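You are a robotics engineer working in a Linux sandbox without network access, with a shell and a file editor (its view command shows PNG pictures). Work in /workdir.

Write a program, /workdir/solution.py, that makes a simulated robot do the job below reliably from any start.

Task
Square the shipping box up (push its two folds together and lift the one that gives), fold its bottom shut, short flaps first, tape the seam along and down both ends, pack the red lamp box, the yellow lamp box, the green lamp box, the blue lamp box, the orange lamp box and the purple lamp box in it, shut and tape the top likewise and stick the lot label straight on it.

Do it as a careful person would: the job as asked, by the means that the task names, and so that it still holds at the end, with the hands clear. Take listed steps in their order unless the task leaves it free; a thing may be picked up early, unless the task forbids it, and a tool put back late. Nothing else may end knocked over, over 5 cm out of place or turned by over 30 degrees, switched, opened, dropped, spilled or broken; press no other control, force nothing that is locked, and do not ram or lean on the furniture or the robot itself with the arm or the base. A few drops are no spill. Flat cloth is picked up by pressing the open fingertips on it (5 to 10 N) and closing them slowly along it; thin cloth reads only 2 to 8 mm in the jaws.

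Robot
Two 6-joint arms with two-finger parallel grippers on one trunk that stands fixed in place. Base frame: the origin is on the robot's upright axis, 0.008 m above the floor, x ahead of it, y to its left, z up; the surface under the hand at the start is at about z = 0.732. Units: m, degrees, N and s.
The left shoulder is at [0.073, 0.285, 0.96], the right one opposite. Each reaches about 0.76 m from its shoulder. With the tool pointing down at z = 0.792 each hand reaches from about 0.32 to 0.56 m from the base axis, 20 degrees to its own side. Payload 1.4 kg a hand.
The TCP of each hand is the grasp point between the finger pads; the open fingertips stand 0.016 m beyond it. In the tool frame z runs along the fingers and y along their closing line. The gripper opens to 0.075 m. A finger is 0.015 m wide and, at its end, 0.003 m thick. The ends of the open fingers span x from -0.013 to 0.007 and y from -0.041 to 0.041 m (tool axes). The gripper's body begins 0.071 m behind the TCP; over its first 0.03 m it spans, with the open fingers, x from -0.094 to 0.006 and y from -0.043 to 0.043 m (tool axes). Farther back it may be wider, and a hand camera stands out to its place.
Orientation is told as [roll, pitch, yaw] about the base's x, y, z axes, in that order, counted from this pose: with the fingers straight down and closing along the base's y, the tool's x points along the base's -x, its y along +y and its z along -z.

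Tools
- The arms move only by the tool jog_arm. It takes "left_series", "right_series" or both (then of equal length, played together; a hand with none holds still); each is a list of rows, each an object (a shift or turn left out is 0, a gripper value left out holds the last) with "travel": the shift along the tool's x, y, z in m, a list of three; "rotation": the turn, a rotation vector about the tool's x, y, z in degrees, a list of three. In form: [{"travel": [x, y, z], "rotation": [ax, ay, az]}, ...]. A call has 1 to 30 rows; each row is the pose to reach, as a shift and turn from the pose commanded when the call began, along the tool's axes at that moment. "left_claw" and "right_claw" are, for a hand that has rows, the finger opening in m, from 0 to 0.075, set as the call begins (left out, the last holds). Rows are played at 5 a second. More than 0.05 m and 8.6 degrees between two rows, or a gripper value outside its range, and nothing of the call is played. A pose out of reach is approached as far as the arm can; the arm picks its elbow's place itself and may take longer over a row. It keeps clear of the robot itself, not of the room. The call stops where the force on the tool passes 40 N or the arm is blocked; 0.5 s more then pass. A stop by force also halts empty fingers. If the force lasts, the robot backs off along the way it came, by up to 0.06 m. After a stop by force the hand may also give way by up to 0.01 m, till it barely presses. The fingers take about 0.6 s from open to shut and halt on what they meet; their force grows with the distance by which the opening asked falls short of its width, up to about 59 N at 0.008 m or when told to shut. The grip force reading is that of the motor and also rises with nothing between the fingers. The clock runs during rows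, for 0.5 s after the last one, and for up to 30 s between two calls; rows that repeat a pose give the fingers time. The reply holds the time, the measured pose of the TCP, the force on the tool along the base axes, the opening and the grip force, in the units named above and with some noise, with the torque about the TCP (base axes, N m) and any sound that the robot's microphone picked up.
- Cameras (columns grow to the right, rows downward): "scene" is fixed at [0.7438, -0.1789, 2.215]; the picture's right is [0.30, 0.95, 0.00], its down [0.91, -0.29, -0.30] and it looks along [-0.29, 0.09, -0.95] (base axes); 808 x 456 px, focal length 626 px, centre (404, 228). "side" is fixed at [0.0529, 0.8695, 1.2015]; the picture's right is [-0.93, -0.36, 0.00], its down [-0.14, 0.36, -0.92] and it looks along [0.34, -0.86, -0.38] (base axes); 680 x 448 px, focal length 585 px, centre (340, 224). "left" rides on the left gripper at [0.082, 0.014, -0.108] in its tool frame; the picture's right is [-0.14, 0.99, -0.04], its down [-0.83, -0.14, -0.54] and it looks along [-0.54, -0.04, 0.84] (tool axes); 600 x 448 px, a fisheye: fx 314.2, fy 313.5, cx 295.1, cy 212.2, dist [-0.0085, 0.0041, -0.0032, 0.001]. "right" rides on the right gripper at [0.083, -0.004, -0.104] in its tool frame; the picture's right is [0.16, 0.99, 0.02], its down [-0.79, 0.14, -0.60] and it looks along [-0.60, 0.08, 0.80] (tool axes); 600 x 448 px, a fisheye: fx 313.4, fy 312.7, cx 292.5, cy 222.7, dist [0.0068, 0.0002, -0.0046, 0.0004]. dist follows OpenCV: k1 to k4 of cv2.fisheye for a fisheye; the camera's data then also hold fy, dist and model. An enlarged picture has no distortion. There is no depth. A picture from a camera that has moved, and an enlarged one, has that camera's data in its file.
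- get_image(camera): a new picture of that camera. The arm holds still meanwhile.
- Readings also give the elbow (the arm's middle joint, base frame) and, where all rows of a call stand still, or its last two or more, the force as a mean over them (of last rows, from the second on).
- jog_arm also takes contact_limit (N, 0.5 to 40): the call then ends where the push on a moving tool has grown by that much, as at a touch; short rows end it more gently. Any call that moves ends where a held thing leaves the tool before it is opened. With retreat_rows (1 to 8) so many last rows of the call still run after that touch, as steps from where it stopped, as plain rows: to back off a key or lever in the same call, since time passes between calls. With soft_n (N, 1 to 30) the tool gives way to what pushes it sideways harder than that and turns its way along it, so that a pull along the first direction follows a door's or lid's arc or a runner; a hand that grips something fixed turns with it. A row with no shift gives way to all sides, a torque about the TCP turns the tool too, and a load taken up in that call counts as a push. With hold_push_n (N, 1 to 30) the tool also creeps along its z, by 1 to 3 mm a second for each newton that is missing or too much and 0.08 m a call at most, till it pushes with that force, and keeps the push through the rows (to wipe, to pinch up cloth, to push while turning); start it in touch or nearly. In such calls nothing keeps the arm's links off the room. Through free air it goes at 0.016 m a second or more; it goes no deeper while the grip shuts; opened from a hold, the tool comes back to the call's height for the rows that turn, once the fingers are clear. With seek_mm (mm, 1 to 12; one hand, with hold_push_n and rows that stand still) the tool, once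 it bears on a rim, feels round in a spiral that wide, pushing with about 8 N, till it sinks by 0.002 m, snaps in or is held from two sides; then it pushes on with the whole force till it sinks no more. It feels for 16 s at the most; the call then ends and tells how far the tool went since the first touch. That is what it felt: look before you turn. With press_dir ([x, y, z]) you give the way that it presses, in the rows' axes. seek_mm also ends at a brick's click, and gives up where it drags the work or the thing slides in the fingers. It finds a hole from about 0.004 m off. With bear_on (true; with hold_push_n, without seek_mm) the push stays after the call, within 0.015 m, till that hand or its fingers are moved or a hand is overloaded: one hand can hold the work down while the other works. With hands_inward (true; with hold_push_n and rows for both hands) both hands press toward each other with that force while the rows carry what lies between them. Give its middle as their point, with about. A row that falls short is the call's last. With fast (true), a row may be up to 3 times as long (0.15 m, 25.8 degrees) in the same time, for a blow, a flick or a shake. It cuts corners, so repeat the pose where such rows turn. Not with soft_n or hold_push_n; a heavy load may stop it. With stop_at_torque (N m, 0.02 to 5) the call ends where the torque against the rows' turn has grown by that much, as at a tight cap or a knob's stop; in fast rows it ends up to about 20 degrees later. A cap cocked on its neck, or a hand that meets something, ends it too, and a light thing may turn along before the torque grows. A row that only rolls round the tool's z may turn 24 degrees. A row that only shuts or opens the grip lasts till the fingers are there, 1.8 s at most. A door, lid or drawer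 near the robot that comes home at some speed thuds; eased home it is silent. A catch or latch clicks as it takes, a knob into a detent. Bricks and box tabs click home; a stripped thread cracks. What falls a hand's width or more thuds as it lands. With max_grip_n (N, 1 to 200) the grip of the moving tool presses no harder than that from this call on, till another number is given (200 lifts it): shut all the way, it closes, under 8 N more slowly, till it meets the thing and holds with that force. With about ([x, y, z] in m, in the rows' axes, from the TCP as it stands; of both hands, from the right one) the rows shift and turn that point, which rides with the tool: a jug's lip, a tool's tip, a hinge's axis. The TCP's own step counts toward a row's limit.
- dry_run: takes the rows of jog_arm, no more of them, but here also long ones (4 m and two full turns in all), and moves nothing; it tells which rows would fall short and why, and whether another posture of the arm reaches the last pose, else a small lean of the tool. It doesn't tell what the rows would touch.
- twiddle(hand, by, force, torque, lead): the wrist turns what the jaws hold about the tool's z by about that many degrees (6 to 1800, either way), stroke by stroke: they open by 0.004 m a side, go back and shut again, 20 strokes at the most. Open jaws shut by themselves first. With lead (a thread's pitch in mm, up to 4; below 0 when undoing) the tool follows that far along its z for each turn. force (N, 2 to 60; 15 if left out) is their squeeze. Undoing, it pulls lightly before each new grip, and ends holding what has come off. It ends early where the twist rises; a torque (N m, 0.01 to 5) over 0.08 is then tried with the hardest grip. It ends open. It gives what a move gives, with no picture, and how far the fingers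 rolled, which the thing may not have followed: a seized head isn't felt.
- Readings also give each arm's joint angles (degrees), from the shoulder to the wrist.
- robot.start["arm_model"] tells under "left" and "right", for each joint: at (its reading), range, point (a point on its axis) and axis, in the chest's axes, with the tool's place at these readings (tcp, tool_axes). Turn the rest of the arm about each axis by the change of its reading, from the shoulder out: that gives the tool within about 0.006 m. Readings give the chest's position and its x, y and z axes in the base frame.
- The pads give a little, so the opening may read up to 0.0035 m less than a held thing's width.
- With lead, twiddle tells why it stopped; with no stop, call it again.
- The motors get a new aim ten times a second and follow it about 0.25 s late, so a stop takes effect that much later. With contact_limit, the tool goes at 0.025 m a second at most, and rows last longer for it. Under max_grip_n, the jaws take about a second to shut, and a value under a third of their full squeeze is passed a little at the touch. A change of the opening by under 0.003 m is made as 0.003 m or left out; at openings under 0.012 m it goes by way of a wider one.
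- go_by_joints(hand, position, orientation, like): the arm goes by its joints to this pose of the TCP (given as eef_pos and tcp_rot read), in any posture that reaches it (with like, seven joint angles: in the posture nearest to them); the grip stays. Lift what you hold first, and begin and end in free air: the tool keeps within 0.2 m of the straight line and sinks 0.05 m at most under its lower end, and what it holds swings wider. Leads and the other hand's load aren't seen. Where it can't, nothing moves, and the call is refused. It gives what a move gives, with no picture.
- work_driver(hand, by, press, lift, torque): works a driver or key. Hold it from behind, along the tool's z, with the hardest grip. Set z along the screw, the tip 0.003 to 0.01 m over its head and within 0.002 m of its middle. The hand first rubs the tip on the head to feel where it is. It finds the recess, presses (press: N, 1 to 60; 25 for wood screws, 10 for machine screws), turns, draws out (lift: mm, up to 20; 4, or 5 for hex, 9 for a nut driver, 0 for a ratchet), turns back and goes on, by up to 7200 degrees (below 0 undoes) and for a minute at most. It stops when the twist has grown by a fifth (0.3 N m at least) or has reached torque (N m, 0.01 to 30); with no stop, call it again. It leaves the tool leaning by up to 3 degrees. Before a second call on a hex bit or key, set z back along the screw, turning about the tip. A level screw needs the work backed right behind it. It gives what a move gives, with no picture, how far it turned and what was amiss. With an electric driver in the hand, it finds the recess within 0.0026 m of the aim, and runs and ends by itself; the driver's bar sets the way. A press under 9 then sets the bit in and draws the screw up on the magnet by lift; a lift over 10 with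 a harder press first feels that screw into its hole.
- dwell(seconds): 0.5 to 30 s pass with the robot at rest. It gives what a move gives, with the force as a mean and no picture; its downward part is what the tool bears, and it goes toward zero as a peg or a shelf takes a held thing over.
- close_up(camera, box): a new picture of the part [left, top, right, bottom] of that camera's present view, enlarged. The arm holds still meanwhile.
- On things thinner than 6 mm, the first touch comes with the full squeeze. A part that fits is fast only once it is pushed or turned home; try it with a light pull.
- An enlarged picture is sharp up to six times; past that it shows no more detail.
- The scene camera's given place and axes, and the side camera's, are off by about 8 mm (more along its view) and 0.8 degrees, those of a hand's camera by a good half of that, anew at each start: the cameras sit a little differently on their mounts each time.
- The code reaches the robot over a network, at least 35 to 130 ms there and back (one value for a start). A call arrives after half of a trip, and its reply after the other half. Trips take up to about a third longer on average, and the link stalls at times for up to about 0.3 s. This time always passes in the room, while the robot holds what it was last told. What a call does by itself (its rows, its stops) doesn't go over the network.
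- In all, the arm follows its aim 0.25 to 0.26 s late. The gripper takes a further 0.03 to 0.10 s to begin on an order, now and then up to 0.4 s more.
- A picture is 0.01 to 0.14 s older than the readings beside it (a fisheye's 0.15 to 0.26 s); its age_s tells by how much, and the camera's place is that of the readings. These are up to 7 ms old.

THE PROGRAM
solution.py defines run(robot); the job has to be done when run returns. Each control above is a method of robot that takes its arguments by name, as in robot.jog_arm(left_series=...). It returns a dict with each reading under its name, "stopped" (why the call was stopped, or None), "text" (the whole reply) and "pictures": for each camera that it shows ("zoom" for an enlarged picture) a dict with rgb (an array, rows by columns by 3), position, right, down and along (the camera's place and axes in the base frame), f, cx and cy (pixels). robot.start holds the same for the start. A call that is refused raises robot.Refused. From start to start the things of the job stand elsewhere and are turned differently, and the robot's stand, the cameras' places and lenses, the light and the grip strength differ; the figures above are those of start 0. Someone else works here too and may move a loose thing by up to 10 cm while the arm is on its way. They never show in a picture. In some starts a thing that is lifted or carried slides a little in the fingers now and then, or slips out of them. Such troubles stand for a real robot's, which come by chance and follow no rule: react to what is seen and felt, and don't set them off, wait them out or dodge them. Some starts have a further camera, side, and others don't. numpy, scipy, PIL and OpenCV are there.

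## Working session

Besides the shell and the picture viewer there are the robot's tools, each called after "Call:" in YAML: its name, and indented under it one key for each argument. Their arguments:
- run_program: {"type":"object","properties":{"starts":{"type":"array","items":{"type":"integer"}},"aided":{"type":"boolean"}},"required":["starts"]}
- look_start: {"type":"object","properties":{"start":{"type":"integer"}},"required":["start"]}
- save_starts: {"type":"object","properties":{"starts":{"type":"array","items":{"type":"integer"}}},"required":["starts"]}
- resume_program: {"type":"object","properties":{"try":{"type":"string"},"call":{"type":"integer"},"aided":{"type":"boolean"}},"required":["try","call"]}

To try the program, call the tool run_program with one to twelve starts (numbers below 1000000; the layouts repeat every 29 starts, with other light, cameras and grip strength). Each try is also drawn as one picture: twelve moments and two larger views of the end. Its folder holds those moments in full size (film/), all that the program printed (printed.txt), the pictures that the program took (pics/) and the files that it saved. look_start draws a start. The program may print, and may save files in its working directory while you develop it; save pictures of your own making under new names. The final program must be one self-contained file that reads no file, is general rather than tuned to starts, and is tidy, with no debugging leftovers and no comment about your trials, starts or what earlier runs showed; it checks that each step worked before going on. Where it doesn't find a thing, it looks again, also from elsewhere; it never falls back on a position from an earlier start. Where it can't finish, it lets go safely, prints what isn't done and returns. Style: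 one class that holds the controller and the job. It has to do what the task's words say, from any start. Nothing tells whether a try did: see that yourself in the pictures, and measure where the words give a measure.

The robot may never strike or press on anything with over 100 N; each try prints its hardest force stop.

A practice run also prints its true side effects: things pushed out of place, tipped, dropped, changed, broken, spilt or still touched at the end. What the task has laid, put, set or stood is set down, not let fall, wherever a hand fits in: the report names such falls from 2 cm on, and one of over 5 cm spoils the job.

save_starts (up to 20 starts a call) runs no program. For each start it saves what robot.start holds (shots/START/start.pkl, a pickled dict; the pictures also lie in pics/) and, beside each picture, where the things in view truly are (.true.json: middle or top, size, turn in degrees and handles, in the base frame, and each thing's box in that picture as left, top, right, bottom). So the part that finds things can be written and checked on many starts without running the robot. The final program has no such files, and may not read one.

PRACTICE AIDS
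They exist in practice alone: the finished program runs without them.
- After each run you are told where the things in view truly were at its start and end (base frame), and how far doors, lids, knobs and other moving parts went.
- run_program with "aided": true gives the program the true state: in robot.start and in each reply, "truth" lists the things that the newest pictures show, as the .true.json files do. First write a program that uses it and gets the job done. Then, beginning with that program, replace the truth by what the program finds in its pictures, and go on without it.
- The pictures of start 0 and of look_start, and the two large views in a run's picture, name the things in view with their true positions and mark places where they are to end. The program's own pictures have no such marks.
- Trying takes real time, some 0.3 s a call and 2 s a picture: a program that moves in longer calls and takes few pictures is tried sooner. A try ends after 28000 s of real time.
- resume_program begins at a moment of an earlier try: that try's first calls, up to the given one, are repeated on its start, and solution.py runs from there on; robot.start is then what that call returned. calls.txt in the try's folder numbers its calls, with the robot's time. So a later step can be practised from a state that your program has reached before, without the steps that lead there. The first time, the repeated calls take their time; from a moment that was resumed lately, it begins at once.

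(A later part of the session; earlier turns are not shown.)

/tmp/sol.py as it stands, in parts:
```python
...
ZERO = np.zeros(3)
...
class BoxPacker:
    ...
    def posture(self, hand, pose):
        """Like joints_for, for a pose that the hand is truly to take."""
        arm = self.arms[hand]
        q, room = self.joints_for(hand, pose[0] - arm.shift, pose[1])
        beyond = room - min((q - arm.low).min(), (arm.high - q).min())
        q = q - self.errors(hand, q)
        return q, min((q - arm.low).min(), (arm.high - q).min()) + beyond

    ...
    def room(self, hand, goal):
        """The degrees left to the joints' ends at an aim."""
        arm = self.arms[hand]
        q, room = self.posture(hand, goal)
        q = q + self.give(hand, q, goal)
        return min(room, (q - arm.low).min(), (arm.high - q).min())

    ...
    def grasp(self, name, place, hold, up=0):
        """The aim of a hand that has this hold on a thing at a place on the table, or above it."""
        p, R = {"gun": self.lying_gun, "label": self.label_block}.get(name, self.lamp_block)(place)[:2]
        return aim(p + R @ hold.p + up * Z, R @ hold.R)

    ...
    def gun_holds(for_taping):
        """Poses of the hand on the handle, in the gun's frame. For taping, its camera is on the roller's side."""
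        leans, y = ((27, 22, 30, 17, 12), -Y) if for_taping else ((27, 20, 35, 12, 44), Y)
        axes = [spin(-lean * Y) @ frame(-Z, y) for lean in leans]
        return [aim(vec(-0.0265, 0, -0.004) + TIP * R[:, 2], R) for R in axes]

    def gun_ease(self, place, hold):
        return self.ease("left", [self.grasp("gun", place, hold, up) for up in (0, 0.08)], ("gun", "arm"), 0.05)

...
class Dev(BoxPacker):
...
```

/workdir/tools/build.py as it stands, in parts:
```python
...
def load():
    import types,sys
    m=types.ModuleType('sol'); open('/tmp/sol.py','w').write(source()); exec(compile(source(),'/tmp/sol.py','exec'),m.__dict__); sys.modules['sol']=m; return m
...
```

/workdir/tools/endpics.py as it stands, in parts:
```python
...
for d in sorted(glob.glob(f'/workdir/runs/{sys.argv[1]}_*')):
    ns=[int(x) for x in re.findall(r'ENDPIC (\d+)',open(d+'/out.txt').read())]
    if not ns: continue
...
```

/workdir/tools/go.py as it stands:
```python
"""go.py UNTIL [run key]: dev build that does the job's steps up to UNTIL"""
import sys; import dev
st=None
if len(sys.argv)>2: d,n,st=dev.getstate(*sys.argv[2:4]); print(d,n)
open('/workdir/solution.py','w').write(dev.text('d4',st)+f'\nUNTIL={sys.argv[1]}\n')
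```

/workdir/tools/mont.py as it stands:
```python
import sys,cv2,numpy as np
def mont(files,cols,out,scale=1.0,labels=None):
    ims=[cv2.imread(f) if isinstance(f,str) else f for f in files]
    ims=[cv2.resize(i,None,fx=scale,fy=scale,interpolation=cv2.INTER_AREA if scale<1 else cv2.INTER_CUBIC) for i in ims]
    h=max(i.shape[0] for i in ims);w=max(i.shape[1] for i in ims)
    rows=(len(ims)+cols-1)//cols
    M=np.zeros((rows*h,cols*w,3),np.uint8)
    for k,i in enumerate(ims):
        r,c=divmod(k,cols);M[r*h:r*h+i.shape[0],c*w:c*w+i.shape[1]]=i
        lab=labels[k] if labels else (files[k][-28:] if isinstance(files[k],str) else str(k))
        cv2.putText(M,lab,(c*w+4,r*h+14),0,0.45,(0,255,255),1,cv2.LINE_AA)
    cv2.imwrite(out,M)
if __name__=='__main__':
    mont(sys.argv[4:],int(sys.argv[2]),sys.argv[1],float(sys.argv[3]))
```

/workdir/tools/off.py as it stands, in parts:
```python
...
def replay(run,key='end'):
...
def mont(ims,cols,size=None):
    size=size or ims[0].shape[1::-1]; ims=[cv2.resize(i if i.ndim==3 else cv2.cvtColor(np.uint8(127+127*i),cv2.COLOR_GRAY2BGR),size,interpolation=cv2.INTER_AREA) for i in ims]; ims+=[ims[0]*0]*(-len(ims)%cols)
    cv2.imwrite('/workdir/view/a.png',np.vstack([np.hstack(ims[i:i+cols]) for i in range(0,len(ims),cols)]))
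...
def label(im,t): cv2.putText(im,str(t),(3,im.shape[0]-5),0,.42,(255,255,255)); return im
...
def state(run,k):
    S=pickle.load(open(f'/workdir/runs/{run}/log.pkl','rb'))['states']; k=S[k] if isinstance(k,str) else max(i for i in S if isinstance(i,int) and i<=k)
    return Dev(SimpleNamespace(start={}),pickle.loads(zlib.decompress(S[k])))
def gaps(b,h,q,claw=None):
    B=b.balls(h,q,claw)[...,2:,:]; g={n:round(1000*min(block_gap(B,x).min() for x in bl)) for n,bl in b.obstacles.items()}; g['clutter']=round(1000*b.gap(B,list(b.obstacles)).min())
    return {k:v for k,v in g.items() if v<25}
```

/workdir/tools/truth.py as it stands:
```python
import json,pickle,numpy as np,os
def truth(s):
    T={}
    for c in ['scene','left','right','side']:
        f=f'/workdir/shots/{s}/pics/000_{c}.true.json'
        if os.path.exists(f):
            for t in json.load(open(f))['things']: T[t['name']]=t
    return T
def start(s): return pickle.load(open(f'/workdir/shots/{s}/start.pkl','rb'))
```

Call:
resume_program:
  try: "133_start187"
  call: 169
  aided: true

```text
start 187: the program ran to its end; ended at 708 s after 158 calls; force stops 0; side effects: none; picture: runs/137_start187/film.png
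truly, at the start (base frame, m): shipping box middle [0.492, 0.159, 0.733], turned -84.0 degrees; red lamp box middle [0.411, -0.474, 0.772], turned -100.0 degrees; shipping box inside top [0.443, 0.154, 0.81], turned -84.0 degrees; yellow lamp box middle [0.412, -0.155, 0.772], turned -158.0 degrees; green lamp box middle [0.445, -0.269, 0.772], turned -144.0 degrees; blue lamp box middle [0.621, -0.353, 0.772], turned -103.0 degrees; orange lamp box middle [0.554, -0.19, 0.772], turned 78.0 degrees; purple lamp box middle [0.459, -0.352, 0.772], turned -163.0 degrees; lot label middle [0.495, 0.534, 0.806], turned -66.0 degrees; shipping box back bottom flap middle [0.414, 0.0, 0.742], turned to 0.0 degrees (shut 90.0, open 0.0); shipping box front bottom flap middle [0.399, 0.149, 0.733], turned to 0.0 degrees (shut 90.0, open 0.0); shipping box left bottom flap middle [0.399, 0.185, 0.74], turned to 0.0 degrees (shut 90.0, open 0.0); shipping box right bottom flap middle [0.422, -0.034, 0.736], turned to -0.0 degrees (shut 90.0, open 0.0); shipping box back wall middle [0.508, 0.01, 0.742], turned to 178.0 degrees (shut 90.0, open 0.0); shipping box left wall middle [0.488, 0.194, 0.74], turned to 2.0 degrees (shut 90.0, open 0.0); shipping box back top flap middle [0.601, 0.02, 0.742], turned to 0.0 degrees (shut 90.0, open 0.0)
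truly, at the end (base frame, m): shipping box middle [0.336, 0.049, 0.863], turned -66.0 degrees; red lamp box middle [0.411, -0.474, 0.772], turned -100.0 degrees; shipping box inside top [0.406, 0.08, 0.912], turned -66.0 degrees; yellow lamp box middle [0.412, -0.155, 0.772], turned -158.0 degrees; green lamp box middle [0.445, -0.269, 0.772], turned -144.0 degrees; blue lamp box middle [0.621, -0.353, 0.772], turned -103.0 degrees; orange lamp box middle [0.554, -0.19, 0.772], turned 78.0 degrees; purple lamp box middle [0.459, -0.352, 0.772], turned -163.0 degrees; lot label middle [0.495, 0.534, 0.806], turned -66.0 degrees; shipping box left wall middle [0.363, 0.18, 0.863], turned to 87.4 degrees (shut 90.0, open 0.0); shipping box left bottom flap middle [0.377, 0.144, 0.915], turned to 89.9 degrees (shut 90.0, open 0.0); blue tape gun middle [0.361, 0.537, 0.76], turned 113.0 degrees; shipping box front bottom flap middle [0.371, 0.065, 0.918], turned to 90.3 degrees (shut 90.0, open 0.0); shipping box left top flap middle [0.363, 0.18, 0.773], turned to 0.2 degrees (shut 90.0, open 0.0); shipping box back bottom flap middle [0.444, 0.09, 0.918], turned to 90.2 degrees (shut 90.0, open 0.0); shipping box back wall middle [0.479, 0.105, 0.863], turned to 92.6 degrees (shut 90.0, open 0.0)
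truly, parts that move: shipping box back bottom flap turns from 90 (shut) to 0 (open) degrees: 0 at the start, 0 to 90.3 on the way, 90.2 at the end; shipping box front bottom flap turns from 90 (shut) to 0 (open) degrees: 0 at the start, 0 to 90.3 on the way, 90.3 at the end; shipping box left bottom flap turns from 90 (shut) to 0 (open) degrees: 0 at the start, 0 to 90 on the way, 89.9 at the end; shipping box right bottom flap turns from 90 (shut) to 0 (open) degrees: -0 at the start, -0 to 90 on the way, 89.9 at the end; shipping box back wall turns from 90 (shut) to 0 (open) degrees: 178 at the start, 92.6 to 178 on the way, 92.6 at the end; shipping box left wall turns from 90 (shut) to 0 (open) degrees: 2 at the start, 2 to 87.4 on the way, 87.4 at the end; shipping box back top flap turns from 90 (shut) to 0 (open) degrees: 0 at the start, 0 to 0.8 on the way, 0.8 at the end; shipping box right wall turns from 90 (shut) to 0 (open) degrees: 87.4 at the start, 87.4 to 87.4 on the way, 87.4 at the end
```

```bash
cd /workdir; grep -v 'seat\|^$' runs/137*/out.txt | cut -c1-200
```

```text
   box [  0.407   0.072 -65.77   87.949  90.     89.953  89.473  89.757] 0.99
   taping ease 0.25054555693616654 -0.9271838545667874
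   gun ease 1.0
   box [  0.409   0.073 -65.903  87.962  90.     89.955  89.403  89.554] 1.01
   roll [-3.4  2.5  0.1] 0.41 up 0
   press [1. 1. 1.] [ 7. -2. -4.] 1
 -43 -50 -55 -50 -41R -32 -24 -15R -5 11R 7RRRRRR   box [  0.408   0.072 -65.917  87.833  90.     89.888  89.351  89.859] 0.97
[209] !! heard: snap
[216] reach (travel) -31.8 left [-15.  41.  27. 116. 110. -75.]
   miss 0.005025494633974392
ENDPIC 225
ENDPIC 229
False 1
  [230] taped T: [0.337, 0.045, 0.863] -66.0 90 in [0.407, 0.076, 0.912] th [87.4, 92.6] bb=90 fb=90 lb=90 lt=0
   box [  0.407   0.075 -65.945  87.606  90.     89.948  89.444  89.711] 0.96
   taping ease 0.21430710384237703 -0.9271838545667874
   gun ease 1.0
[233] reach (travel) -28.5 right [-45.  -0.  45. 115.  90.   0.]
   box [  0.408   0.076 -66.153  87.816  90.     89.922  89.378  89.721] 0.96
   miss 0.007367971788917571
   roll [-3.6  3.5  0.1] 0.4 up 0
   press [1. 1. 1.] [ 1. -2. -4.] 11
 -43 -51 -59 -54 -43 -34R -24 -16R -6 10R 6RRRRRR   box [  0.407   0.076 -66.236  87.691  90.     89.932  89.436  89.958] 0.99
   roll [-1.6 -3.3 -0.9] 0.66 up -0.8
   press [3. 1. 6.] [ 1. -5. -2.] 22
 -18 -13R -23 -33 -41R -50 -57[308] !! heard: snap
[313] reach (travel) -23.1 left [-16.  34.  39. 108. 111. -83.]
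   miss 0.005264044713848226
ENDPIC 322
ENDPIC 326
True 1
  [327] taped T: [0.336, 0.049, 0.863] -66.0 90 in [0.406, 0.08, 0.912] th [87.4, 92.6] bb=90 fb=90 lb=89 lt=0
== [327] t=708.4 end
```

```bash
cd /workdir; ./py tools/mont.py view/a.png 4 0.6 runs/137_start187/pics/{225,229,322,326}_*.png
```

```text
[ WARN:0@0.006] global loadsave.cpp:275 findDecoder imread_('runs/137_start187/pics/225_*.png'): can't open/read file: check file path/integrity
[ WARN:0@0.006] global loadsave.cpp:275 findDecoder imread_('runs/137_start187/pics/229_*.png'): can't open/read file: check file path/integrity
[ WARN:0@0.006] global loadsave.cpp:275 findDecoder imread_('runs/137_start187/pics/322_*.png'): can't open/read file: check file path/integrity
[ WARN:0@0.006] global loadsave.cpp:275 findDecoder imread_('runs/137_start187/pics/326_*.png'): can't open/read file: check file path/integrity
Traceback (most recent call last):
  File "/workdir/tools/mont.py", line 14, in <module>
    mont(sys.argv[4:],int(sys.argv[2]),sys.argv[1],float(sys.argv[3]))
    ~~~~^^^^^^^^^^^^^^^^^^^^^^^^^^^^^^^^^^^^^^^^^^^^^^^^^^^^^^^^^^^^^^
  File "/workdir/tools/mont.py", line 4, in mont
    ims=[cv2.resize(i,None,fx=scale,fy=scale,interpolation=cv2.INTER_AREA if scale<1 else cv2.INTER_CUBIC) for i in ims]
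         ~~~~~~~~~~^^^^^^^^^^^^^^^^^^^^^^^^^^^^^^^^^^^^^^^^^^^^^^^^^^^^^^^^^^^^^^^^^^^^^^^^^^^^^^^^^^^^^^^
cv2.error: OpenCV(4.12.0) /io/opencv/modules/imgproc/src/resize.cpp:4208: error: (-215:Assertion failed) !ssize.empty() in function 'resize'
```

View /workdir/view/a.png

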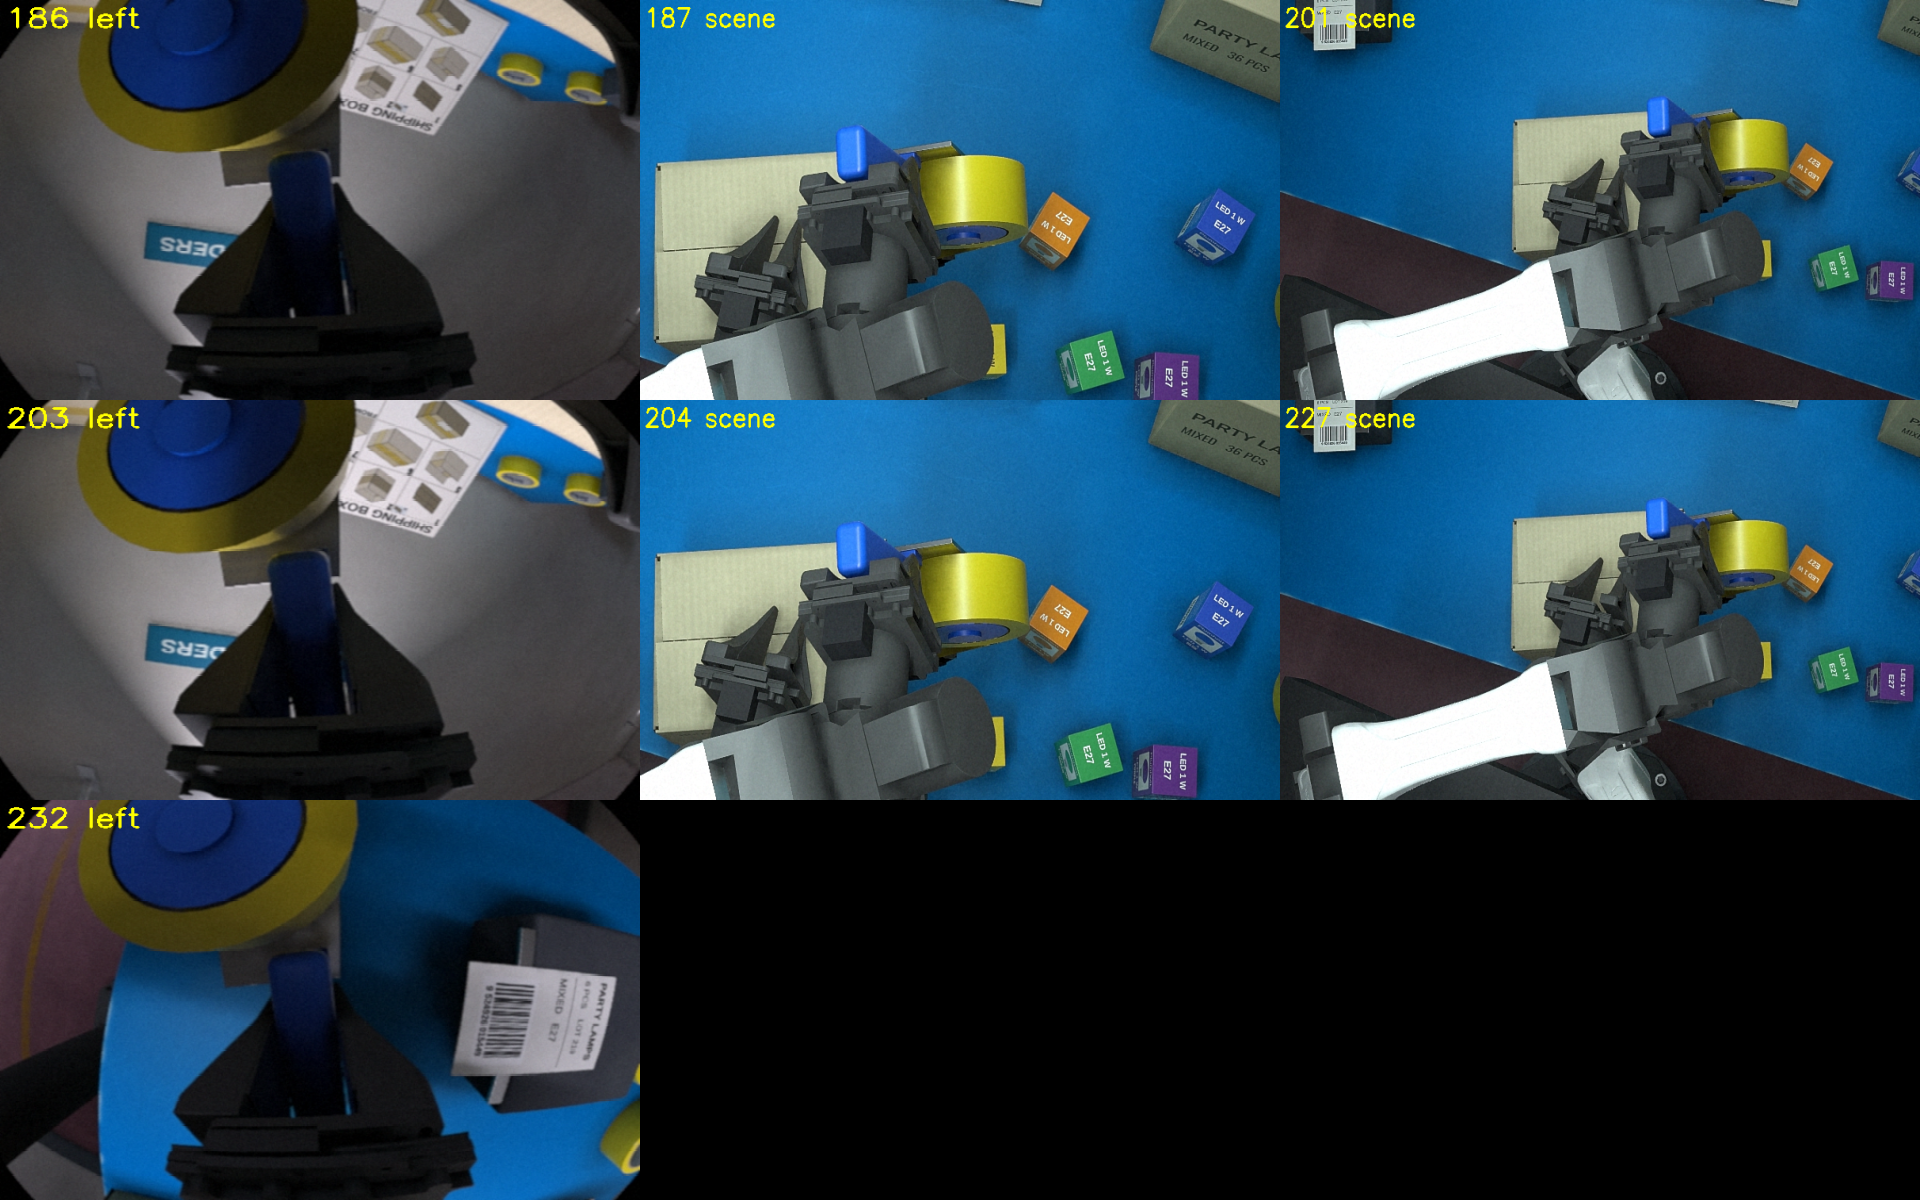

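```bash
cd /workdir; cat > tools/ends.py <<'E'
import sys,re; sys.path.insert(0,'/workdir/tools')
from off import *
ims=[]
for run in sys.argv[1:]:
    b,V=replay(run); ns=[int(n) for n in re.findall(r'ENDPIC (\d+)',open(f'/workdir/runs/{run}/out.txt').read())]
    ims+=[label(cv2.resize(v.rgb[...,::-1],(320,240),interpolation=cv2.INTER_AREA),f'{run} {v.n}') for v in V if v.n in ns]
mont(ims,4)
E
./py tools/ends.py 137_start187
```

```text
(no output)
```

View /workdir/view/a.png

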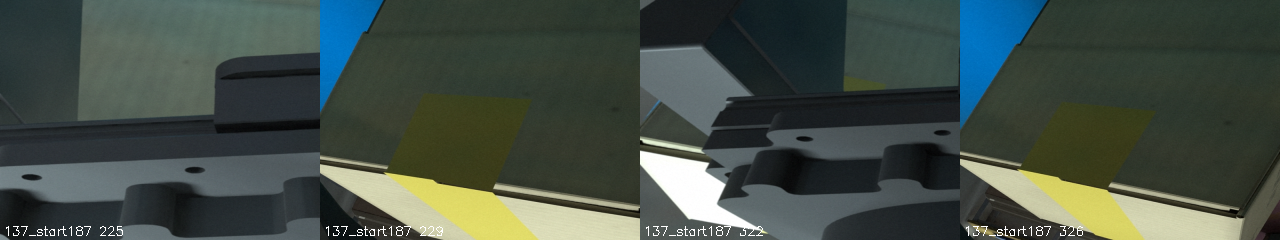

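```bash
cd /workdir; grep -n 'repark\|AGAIN\|== \|gun ease\|gun home' runs/133_start196/out.txt | cut -c1-110 | tr '\n' ';' ; cat > /tmp/c53.py <<'E'
import sys; sys.path.insert(0,'/workdir/tools')
from off import *
run=sys.argv[1]; S=pickle.load(open(f'/workdir/runs/{run}/log.pkl','rb'))['states']; last=None
for k in sorted(k for k in S if isinstance(k,int)):
    b=Dev(SimpleNamespace(start={}),pickle.loads(zlib.decompress(S[k])))
    cur=(tuple(b.places.get('gun',ZERO).round(3)),'bump' in b.obstacles and tuple(b.obstacles['bump'][0].centre.round(3)),bool(b.arms['left'].load))
    if cur!=last: print(k,*[np.array(c) for c in cur])
    last=cur
E
./py /tmp/c53.py 133_start196
```

```text
2:== [75] t=115.6 s1;8:== [91] t=152.6 s2;11:   AGAIN: the hand gets no hold of the orange lamp box;25:== [174] t=354.7 s3;32:== [186] t=393.2 s4;65:== [219] t=479.6 s5;69:   gun ease 1.0;76:   AGAIN: the tape gun doesn't stay seated in the fingers;90:== [310] t=667.5 s6;99:== [325] t=696.1 s7;105:== [336] t=719.6 s8;112:== [363] t=768.2 s9;120:== [390] t=822.3 s10;128:== [406] t=855.5 s11;135:== [422] t=888.1 s12;142:== [439] t=926.5 s13;148:== [457] t=962.5 s14;155:== [467] t=997.0 s15;181:== [497] t=1074.6 s16;185:   gun ease 0.7834661100091098;187:   repark 0.7834661100091098 0.7834661100091098 1.0;198:   AGAIN: the tape gun doesn't stay seated in the fingers;199:   repark -2.20471999078047 -2.20471999078047 1.0;216:== [585] t=1268.9 s17;224:   gun home [ 0.0128  0.0036 -1.59  ];226:== [603] t=1306.8 s18;236:== [634] t=1389.9 s19;239:== [634] t=1389.9 end;2 [0. 0. 0.] False False
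60 [ 0.493  0.358 44.532] False False
79 [ 0.482  0.353 42.519] False False
82 [ 0.482  0.353 42.519] False True
89 [  0.435   0.703 -22.119] False False
227 [  0.441   0.698 -22.192] False False
230 [  0.441   0.698 -22.192] False True
245 [  0.441   0.698 -22.192] False False
251 [  0.449   0.693 -28.148] False False
254 [  0.449   0.693 -28.148] False True
308 [  0.449   0.693 -28.148] False False
505 [  0.449   0.693 -31.269] False False
508 [  0.449   0.693 -31.269] False True
523 [  0.449   0.693 -31.269] False False
529 [  0.451   0.688 -31.144] False False
532 [  0.451   0.688 -31.144] False True
583 [  0.451   0.688 -31.144] False False
589 [  0.449   0.694 -33.889] False False
592 [  0.449   0.694 -33.889] False True
599 [ 0.493  0.358 44.532] False False
603 [ 0.505  0.362 42.942] False False
612 [ 0.505  0.362 42.942] False True
616 [ 0.505  0.362 42.942] False False
```

```bash
cd /workdir; sed -n 185,203p runs/133_start196/out.txt | cut -c1-120; cat > /tmp/c54.py <<'E'
import sys; sys.path.insert(0,'/workdir/tools')
from off import *
for n in (500,524,525):
  try: b=state('133_start196',n)
  except Exception as e: continue
  for hold in b.gun_holds(True):
    g=[b.grasp('gun',b.places['gun'],hold,up) for up in (0,.08)]
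    print(n,round(b.gun_ease(b.places['gun'],hold),2),[round(b.room('left',x),1) for x in g],b.posture('left',g[1])[0].round(),gaps(b,'left',b.posture('left',g[0])[0],.05))
E
./py /tmp/c54.py | cut -c1-250
```

```text
   gun ease 0.7834661100091098
   box [  0.472   0.051 -68.24   90.625  90.     89.635  89.575  90.   ] 0.99
   repark 0.7834661100091098 0.7834661100091098 1.0
[505] reach -12.7 left [-61.  84.  14.  82.  61.  87.]
[509] reach -12.7 left [-61.  87.  14.  79.  61.  87.]
[512] reach (travel) -90.6 left [-61.  53.  14. 114.  60.  88.]
   seat [ 0.0045 -0.      0.     -0.1934 -4.5119  0.5962] 0.79
[519] reach (travel) -93.8 left [-61.  52.  14. 114.  61.  87.]
   seat [ 0.0046  0.0001  0.      0.0313 -4.9575  0.5175] 0.73
[522] reach -12.7 left [-61.  86.  14.  81.  61.  87.]
   miss 0.013312294907907418
[523] reach -7.9 left [-61.  87.  18.  76.  61.  87.]
[525] reach -14.6 left [-61.  81.  14.  85.  61.  87.]
   AGAIN: the tape gun doesn't stay seated in the fingers
   repark -2.20471999078047 -2.20471999078047 1.0
[526] reach (travel) -14.4 left [-61.  81.  14.  85.  61.  87.]
[529] reach -13.1 left [-61.  82.  14.  84.  61.  87.]
[536] reach (travel) -91.1 left [-60.  53.  14. 114.  60.  88.]
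   seat [-0.0001  0.0001 -0.0001 -0.0695  0.1848  0.0883] 0.7
500 0.71 [np.float64(12.1), np.float64(3.4)] [-60.  73.  29.  76.  64.  91.] {'table': 11, 'gun': 9}
500 0.52 [np.float64(11.9), np.float64(0.4)] [-59.  73.  26.  78.  69.  93.] {'table': 11, 'gun': 11}
500 0.78 [np.float64(11.8), np.float64(4.5)] [-61.  73.  30.  75.  61.  91.] {'table': 11, 'gun': 5}
500 -0.56 [np.float64(11.0), np.float64(-5.6)] [-57.  75.  20.  82.  74.  94.] {'table': 11, 'gun': 11}
500 -1.9 [np.float64(9.1), np.float64(-12.8)] [-56.  78.  14.  86.  79.  95.] {'table': 12, 'gun': 11}
524 -2.21 [np.float64(-3.8), np.float64(-14.5)] [-60.  81.  14.  85.  64.  88.] {'table': 11, 'gun': 9}
524 -2.26 [np.float64(-1.3), np.float64(-14.7)] [-59.  79.  14.  86.  69.  89.] {'table': 11, 'gun': 11}
524 -2.2 [np.float64(-7.4), np.float64(-14.4)] [-61.  81.  14.  85.  61.  87.] {'table': 11, 'gun': 5}
524 -3.06 [np.float64(-0.8), np.float64(-15.3)] [-57.  79.  14.  86.  74.  91.] {'table': 11, 'gun': 11}
524 -3.22 [np.float64(-2.0), np.float64(-16.1)] [-56.  78.  14.  87.  79.  92.] {'table': 12, 'gun': 11}
525 -2.21 [np.float64(-3.8), np.float64(-14.5)] [-60.  81.  14.  85.  64.  88.] {'table': 11, 'gun': 9}
525 -2.26 [np.float64(-1.3), np.float64(-14.7)] [-59.  79.  14.  86.  69.  89.] {'table': 11, 'gun': 11}
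525 -2.2 [np.float64(-7.4), np.float64(-14.4)] [-61.  81.  14.  85.  61.  87.] {'table': 11, 'gun': 5}
525 -3.06 [np.float64(-0.8), np.float64(-15.3)] [-57.  79.  14.  86.  74.  91.] {'table': 11, 'gun': 11}
525 -3.22 [np.float64(-2.0), np.float64(-16.1)] [-56.  78.  14.  87.  79.  92.] {'table': 12, 'gun': 11}
```

```bash
cd /workdir
cd tools; ../py go.py 19
```

```text
(no output)
```

Call:
run_program:
  starts: [197,199,203,204,205,206,207,208,209,210,211,212]
  aided: true

```text
start 197: the program ran to its end; ended at 1117 s after 505 calls; force stops 0; side effects: small carton front top is still touched; small carton back top is still touched; picture: runs/138_start197/film.png
truly, at the start (base frame, m): shipping box middle [0.568, 0.148, 0.751], turned -121.0 degrees; red lamp box middle [0.73, -0.129, 0.792], turned -106.0 degrees; shipping box inside top [0.525, 0.174, 0.828], turned -121.0 degrees; yellow lamp box middle [0.415, -0.121, 0.792], turned -74.0 degrees; green lamp box middle [0.561, -0.339, 0.792], turned -98.0 degrees; blue lamp box middle [0.601, -0.173, 0.792], turned 29.0 degrees; orange lamp box middle [0.47, -0.193, 0.792], turned -64.0 degrees; purple lamp box middle [0.419, -0.292, 0.792], turned 19.0 degrees; lot label middle [0.531, 0.581, 0.824], turned -98.0 degrees; shipping box back bottom flap middle [0.41, 0.069, 0.76], turned to 0.0 degrees (shut 90.0, open 0.0); shipping box right bottom flap middle [0.395, 0.037, 0.754], turned to -0.0 degrees (shut 90.0, open 0.0); shipping box front bottom flap middle [0.487, 0.197, 0.751], turned to 0.0 degrees (shut 90.0, open 0.0); shipping box left bottom flap middle [0.509, 0.225, 0.758], turned to 0.0 degrees (shut 90.0, open 0.0); shipping box back wall middle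 [0.49, 0.02, 0.76], turned to 178.0 degrees (shut 90.0, open 0.0); shipping box right wall middle [0.471, -0.01, 0.754], turned to 2.0 degrees (shut 90.0, open 0.0); shipping box left wall middle [0.586, 0.178, 0.758], turned to 2.0 degrees (shut 90.0, open 0.0)
truly, at the end (base frame, m): shipping box middle [0.516, 0.098, 0.807], turned -65.0 degrees; red lamp box middle [0.461, 0.145, 0.799], turned -157.0 degrees; shipping box inside top [0.446, 0.066, 0.757], turned -65.0 degrees; yellow lamp box middle [0.517, 0.024, 0.799], turned 113.0 degrees; green lamp box middle [0.487, 0.085, 0.795], turned -155.0 degrees; blue lamp box middle [0.4, 0.121, 0.799], turned 113.0 degrees; orange lamp box middle [0.459, -0.002, 0.799], turned 23.0 degrees; purple lamp box middle [0.427, 0.062, 0.795], turned 24.0 degrees; lot label middle [0.531, 0.581, 0.824], turned -98.0 degrees; shipping box front top flap middle [0.481, 0.082, 0.862], turned to 90.3 degrees (shut 90.0, open 0.0); shipping box back top flap middle [0.413, 0.047, 0.864], turned to 88.4 degrees (shut 90.0, open 0.0); shipping box right top flap middle [0.477, -0.003, 0.859], turned to 90.0 degrees (shut 90.0, open 0.0); shipping box left top flap middle [0.417, 0.132, 0.859], turned to 90.0 degrees (shut 90.0, open 0.0); blue tape gun middle [0.418, 0.585, 0.778], turned 116.0 degrees; shipping box back wall middle [0.378, 0.031, 0.807], turned to 91.4 degrees (shut 90.0, open 0.0); shipping box right wall middle [0.494, -0.037, 0.807], turned to 88.6 degrees (shut 90.0, open 0.0)
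truly, parts that move: shipping box back bottom flap turns from 90 (shut) to 0 (open) degrees: 0 at the start, -5.4 to 90.3 on the way, 90.1 at the end; shipping box right bottom flap turns from 90 (shut) to 0 (open) degrees: -0 at the start, -0 to 108.1 on the way, 89.8 at the end; shipping box front bottom flap turns from 90 (shut) to 0 (open) degrees: 0 at the start, -6.7 to 90.3 on the way, 90 at the end; shipping box left bottom flap turns from 90 (shut) to 0 (open) degrees: 0 at the start, 0 to 110.1 on the way, 89.7 at the end; shipping box back wall turns from 90 (shut) to 0 (open) degrees: 178 at the start, 45 to 178 on the way, 91.4 at the end; shipping box right wall turns from 90 (shut) to 0 (open) degrees: 2 at the start, 2 to 91.7 on the way, 88.6 at the end; shipping box left wall turns from 90 (shut) to 0 (open) degrees: 2 at the start, 2 to 135 on the way, 88.6 at the end; shipping box back top flap turns from 90 (shut) to 0 (open) degrees: 0 at the start, -4.2 to 90.3 on the way, 88.4 at the end

start 199: the program ran to its end; ended at 1184 s after 534 calls; force stops 0; side effects: none; picture: runs/138_start199/film.png
truly, at the start (base frame, m): shipping box middle [0.414, 0.131, 0.746], turned -95.0 degrees; red lamp box middle [0.474, -0.3, 0.787], turned 140.0 degrees; shipping box inside top [0.365, 0.136, 0.822], turned -95.0 degrees; yellow lamp box middle [0.375, -0.303, 0.787], turned 31.0 degrees; green lamp box middle [0.611, -0.287, 0.787], turned 124.0 degrees; blue lamp box middle [0.523, -0.224, 0.787], turned 98.0 degrees; orange lamp box middle [0.46, -0.384, 0.787], turned 76.0 degrees; purple lamp box middle [0.351, -0.198, 0.787], turned 171.0 degrees; lot label middle [0.382, 0.511, 0.819], turned -81.0 degrees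; shipping box back bottom flap middle [0.307, -0.009, 0.755], turned to 0.0 degrees (shut 90.0, open 0.0); shipping box right bottom flap middle [0.307, -0.045, 0.748], turned to -0.0 degrees (shut 90.0, open 0.0); shipping box front bottom flap middle [0.321, 0.14, 0.746], turned to 0.0 degrees (shut 90.0, open 0.0); shipping box left bottom flap middle [0.328, 0.174, 0.752], turned to 0.0 degrees (shut 90.0, open 0.0); shipping box back wall middle [0.4, -0.018, 0.755], turned to 178.0 degrees (shut 90.0, open 0.0); shipping box right wall middle [0.397, -0.054, 0.748], turned to 2.0 degrees (shut 90.0, open 0.0); shipping box left wall middle [0.418, 0.166, 0.752], turned to 2.0 degrees (shut 90.0, open 0.0)
truly, at the end (base frame, m): shipping box middle [0.523, 0.085, 0.801], turned -65.0 degrees; red lamp box middle [0.466, 0.126, 0.794], turned 23.0 degrees; shipping box inside top [0.453, 0.052, 0.752], turned -65.0 degrees; yellow lamp box middle [0.53, 0.007, 0.794], turned -153.0 degrees; green lamp box middle [0.5, 0.066, 0.79], turned -152.0 degrees; blue lamp box middle [0.413, 0.102, 0.794], turned -66.0 degrees; orange lamp box middle [0.472, -0.019, 0.794], turned -64.0 degrees; purple lamp box middle [0.442, 0.04, 0.791], turned -153.0 degrees; lot label middle [0.488, 0.065, 0.859], turned -155.0 degrees; shipping box back top flap middle [0.42, 0.031, 0.857], turned to 90.1 degrees (shut 90.0, open 0.0); shipping box right top flap middle [0.484, -0.017, 0.853], turned to 89.8 degrees (shut 90.0, open 0.0); shipping box back wall middle [0.386, 0.015, 0.801], turned to 92.1 degrees (shut 90.0, open 0.0); label feeder middle [0.42, 0.517, 0.781], turned -81.0 degrees; shipping box right wall middle [0.502, -0.052, 0.801], turned to 87.9 degrees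 (shut 90.0, open 0.0); shipping box left top flap middle [0.424, 0.117, 0.853], turned to 89.8 degrees (shut 90.0, open 0.0); shipping box left wall middle [0.406, 0.151, 0.801], turned to 87.9 degrees (shut 90.0, open 0.0)
truly, parts that move: shipping box back bottom flap turns from 90 (shut) to 0 (open) degrees: 0 at the start, -10.2 to 90.3 on the way, 90 at the end; shipping box right bottom flap turns from 90 (shut) to 0 (open) degrees: -0 at the start, -0.1 to 108.3 on the way, 89.8 at the end; shipping box front bottom flap turns from 90 (shut) to 0 (open) degrees: 0 at the start, -5.3 to 90.3 on the way, 90 at the end; shipping box left bottom flap turns from 90 (shut) to 0 (open) degrees: 0 at the start, 0 to 109 on the way, 89.7 at the end; shipping box back wall turns from 90 (shut) to 0 (open) degrees: 178 at the start, 45 to 178 on the way, 92.1 at the end; shipping box right wall turns from 90 (shut) to 0 (open) degrees: 2 at the start, 2 to 135 on the way, 87.9 at the end; shipping box left wall turns from 90 (shut) to 0 (open) degrees: 2 at the start, 2 to 135 on the way, 87.9 at the end; shipping box left top flap turns from 90 (shut) to 0 (open) degrees: 0 at the start, 0 to 97.7 on the way, 89.8 at the end

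start 203: the program ran to its end; ended at 750 s after 327 calls; force stops 0; side effects: the hand isn't clear of small carton; picture: runs/138_start203/film.png
truly, at the start (base frame, m): shipping box middle [0.376, 0.024, 0.733], turned -95.0 degrees; red lamp box middle [0.451, -0.424, 0.774], turned 109.0 degrees; shipping box inside top [0.327, 0.028, 0.81], turned -95.0 degrees; yellow lamp box middle [0.371, -0.567, 0.774], turned -118.0 degrees; green lamp box middle [0.291, -0.366, 0.774], turned -100.0 degrees; blue lamp box middle [0.374, -0.293, 0.774], turned -75.0 degrees; orange lamp box middle [0.566, -0.272, 0.774], turned 73.0 degrees; purple lamp box middle [0.455, -0.336, 0.774], turned -155.0 degrees; lot label middle [0.386, 0.468, 0.806], turned -91.0 degrees; shipping box left bottom flap middle [0.289, 0.066, 0.74], turned to 0.0 degrees (shut 90.0, open 0.0); shipping box front bottom flap middle [0.283, 0.032, 0.733], turned to 0.0 degrees (shut 90.0, open 0.0); shipping box left wall middle [0.379, 0.059, 0.74], turned to 2.0 degrees (shut 90.0, open 0.0); shipping box back bottom flap middle [0.271, -0.118, 0.742], turned to 0.0 degrees (shut 90.0, open 0.0); shipping box back wall middle [0.364, -0.125, 0.742], turned to 178.0 degrees (shut 90.0, open 0.0); shipping box left top flap middle [0.469, 0.052, 0.74], turned to 0.0 degrees (shut 90.0, open 0.0); shipping box front top flap middle [0.47, 0.017, 0.733], turned to 0.0 degrees (shut 90.0, open 0.0)
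truly, at the end (base frame, m): shipping box middle [0.405, 0.031, 0.733], turned -94.0 degrees; red lamp box middle [0.458, -0.402, 0.774], turned 16.0 degrees; shipping box inside top [0.355, 0.035, 0.81], turned -94.0 degrees; yellow lamp box middle [0.371, -0.567, 0.774], turned -118.0 degrees; green lamp box middle [0.313, -0.51, 0.774], turned 145.0 degrees; blue lamp box middle [0.367, -0.432, 0.774], turned 112.0 degrees; orange lamp box middle [0.543, -0.449, 0.774], turned -127.0 degrees; purple lamp box middle [0.421, -0.506, 0.774], turned 159.0 degrees; lot label middle [0.386, 0.468, 0.806], turned -91.0 degrees; shipping box right wall middle [0.39, -0.154, 0.736], turned to 2.0 degrees (shut 90.0, open 0.0); shipping box left wall middle [0.407, 0.066, 0.74], turned to 2.0 degrees (shut 90.0, open 0.0); shipping box back wall middle [0.393, -0.118, 0.742], turned to 178.0 degrees (shut 90.0, open 0.0); shipping box left bottom flap middle [0.318, 0.073, 0.74], turned to 0.0 degrees (shut 90.0, open 0.0); shipping box right bottom flap middle [0.301, -0.146, 0.736], turned to -0.0 degrees (shut 90.0, open 0.0); shipping box left top flap middle [0.497, 0.059, 0.74], turned to 0.0 degrees (shut 90.0, open 0.0); shipping box back bottom flap middle [0.299, -0.111, 0.742], turned to 0.0 degrees (shut 90.0, open 0.0)
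truly, parts that move: shipping box left bottom flap turns from 90 (shut) to 0 (open) degrees: 0 at the start, 0 to 0 on the way, 0 at the end; shipping box front bottom flap turns from 90 (shut) to 0 (open) degrees: 0 at the start, 0 to 0 on the way, 0 at the end; shipping box left wall turns from 90 (shut) to 0 (open) degrees: 2 at the start, 2 to 2 on the way, 2 at the end; shipping box back bottom flap turns from 90 (shut) to 0 (open) degrees: 0 at the start, 0 to 0 on the way, 0 at the end; shipping box back wall turns from 90 (shut) to 0 (open) degrees: 178 at the start, 178 to 178 on the way, 178 at the end; shipping box left top flap turns from 90 (shut) to 0 (open) degrees: 0 at the start, 0 to 0 on the way, 0 at the end; shipping box front top flap turns from 90 (shut) to 0 (open) degrees: 0 at the start, 0 to 0 on the way, 0 at the end; shipping box back top flap turns from 90 (shut) to 0 (open) degrees: 0 at the start, 0 to 0 on the way, 0 at the end

start 204: the program ran to its end; ended at 1225 s after 546 calls; force stops 0; side effects: none; picture: runs/138_start204/film.png
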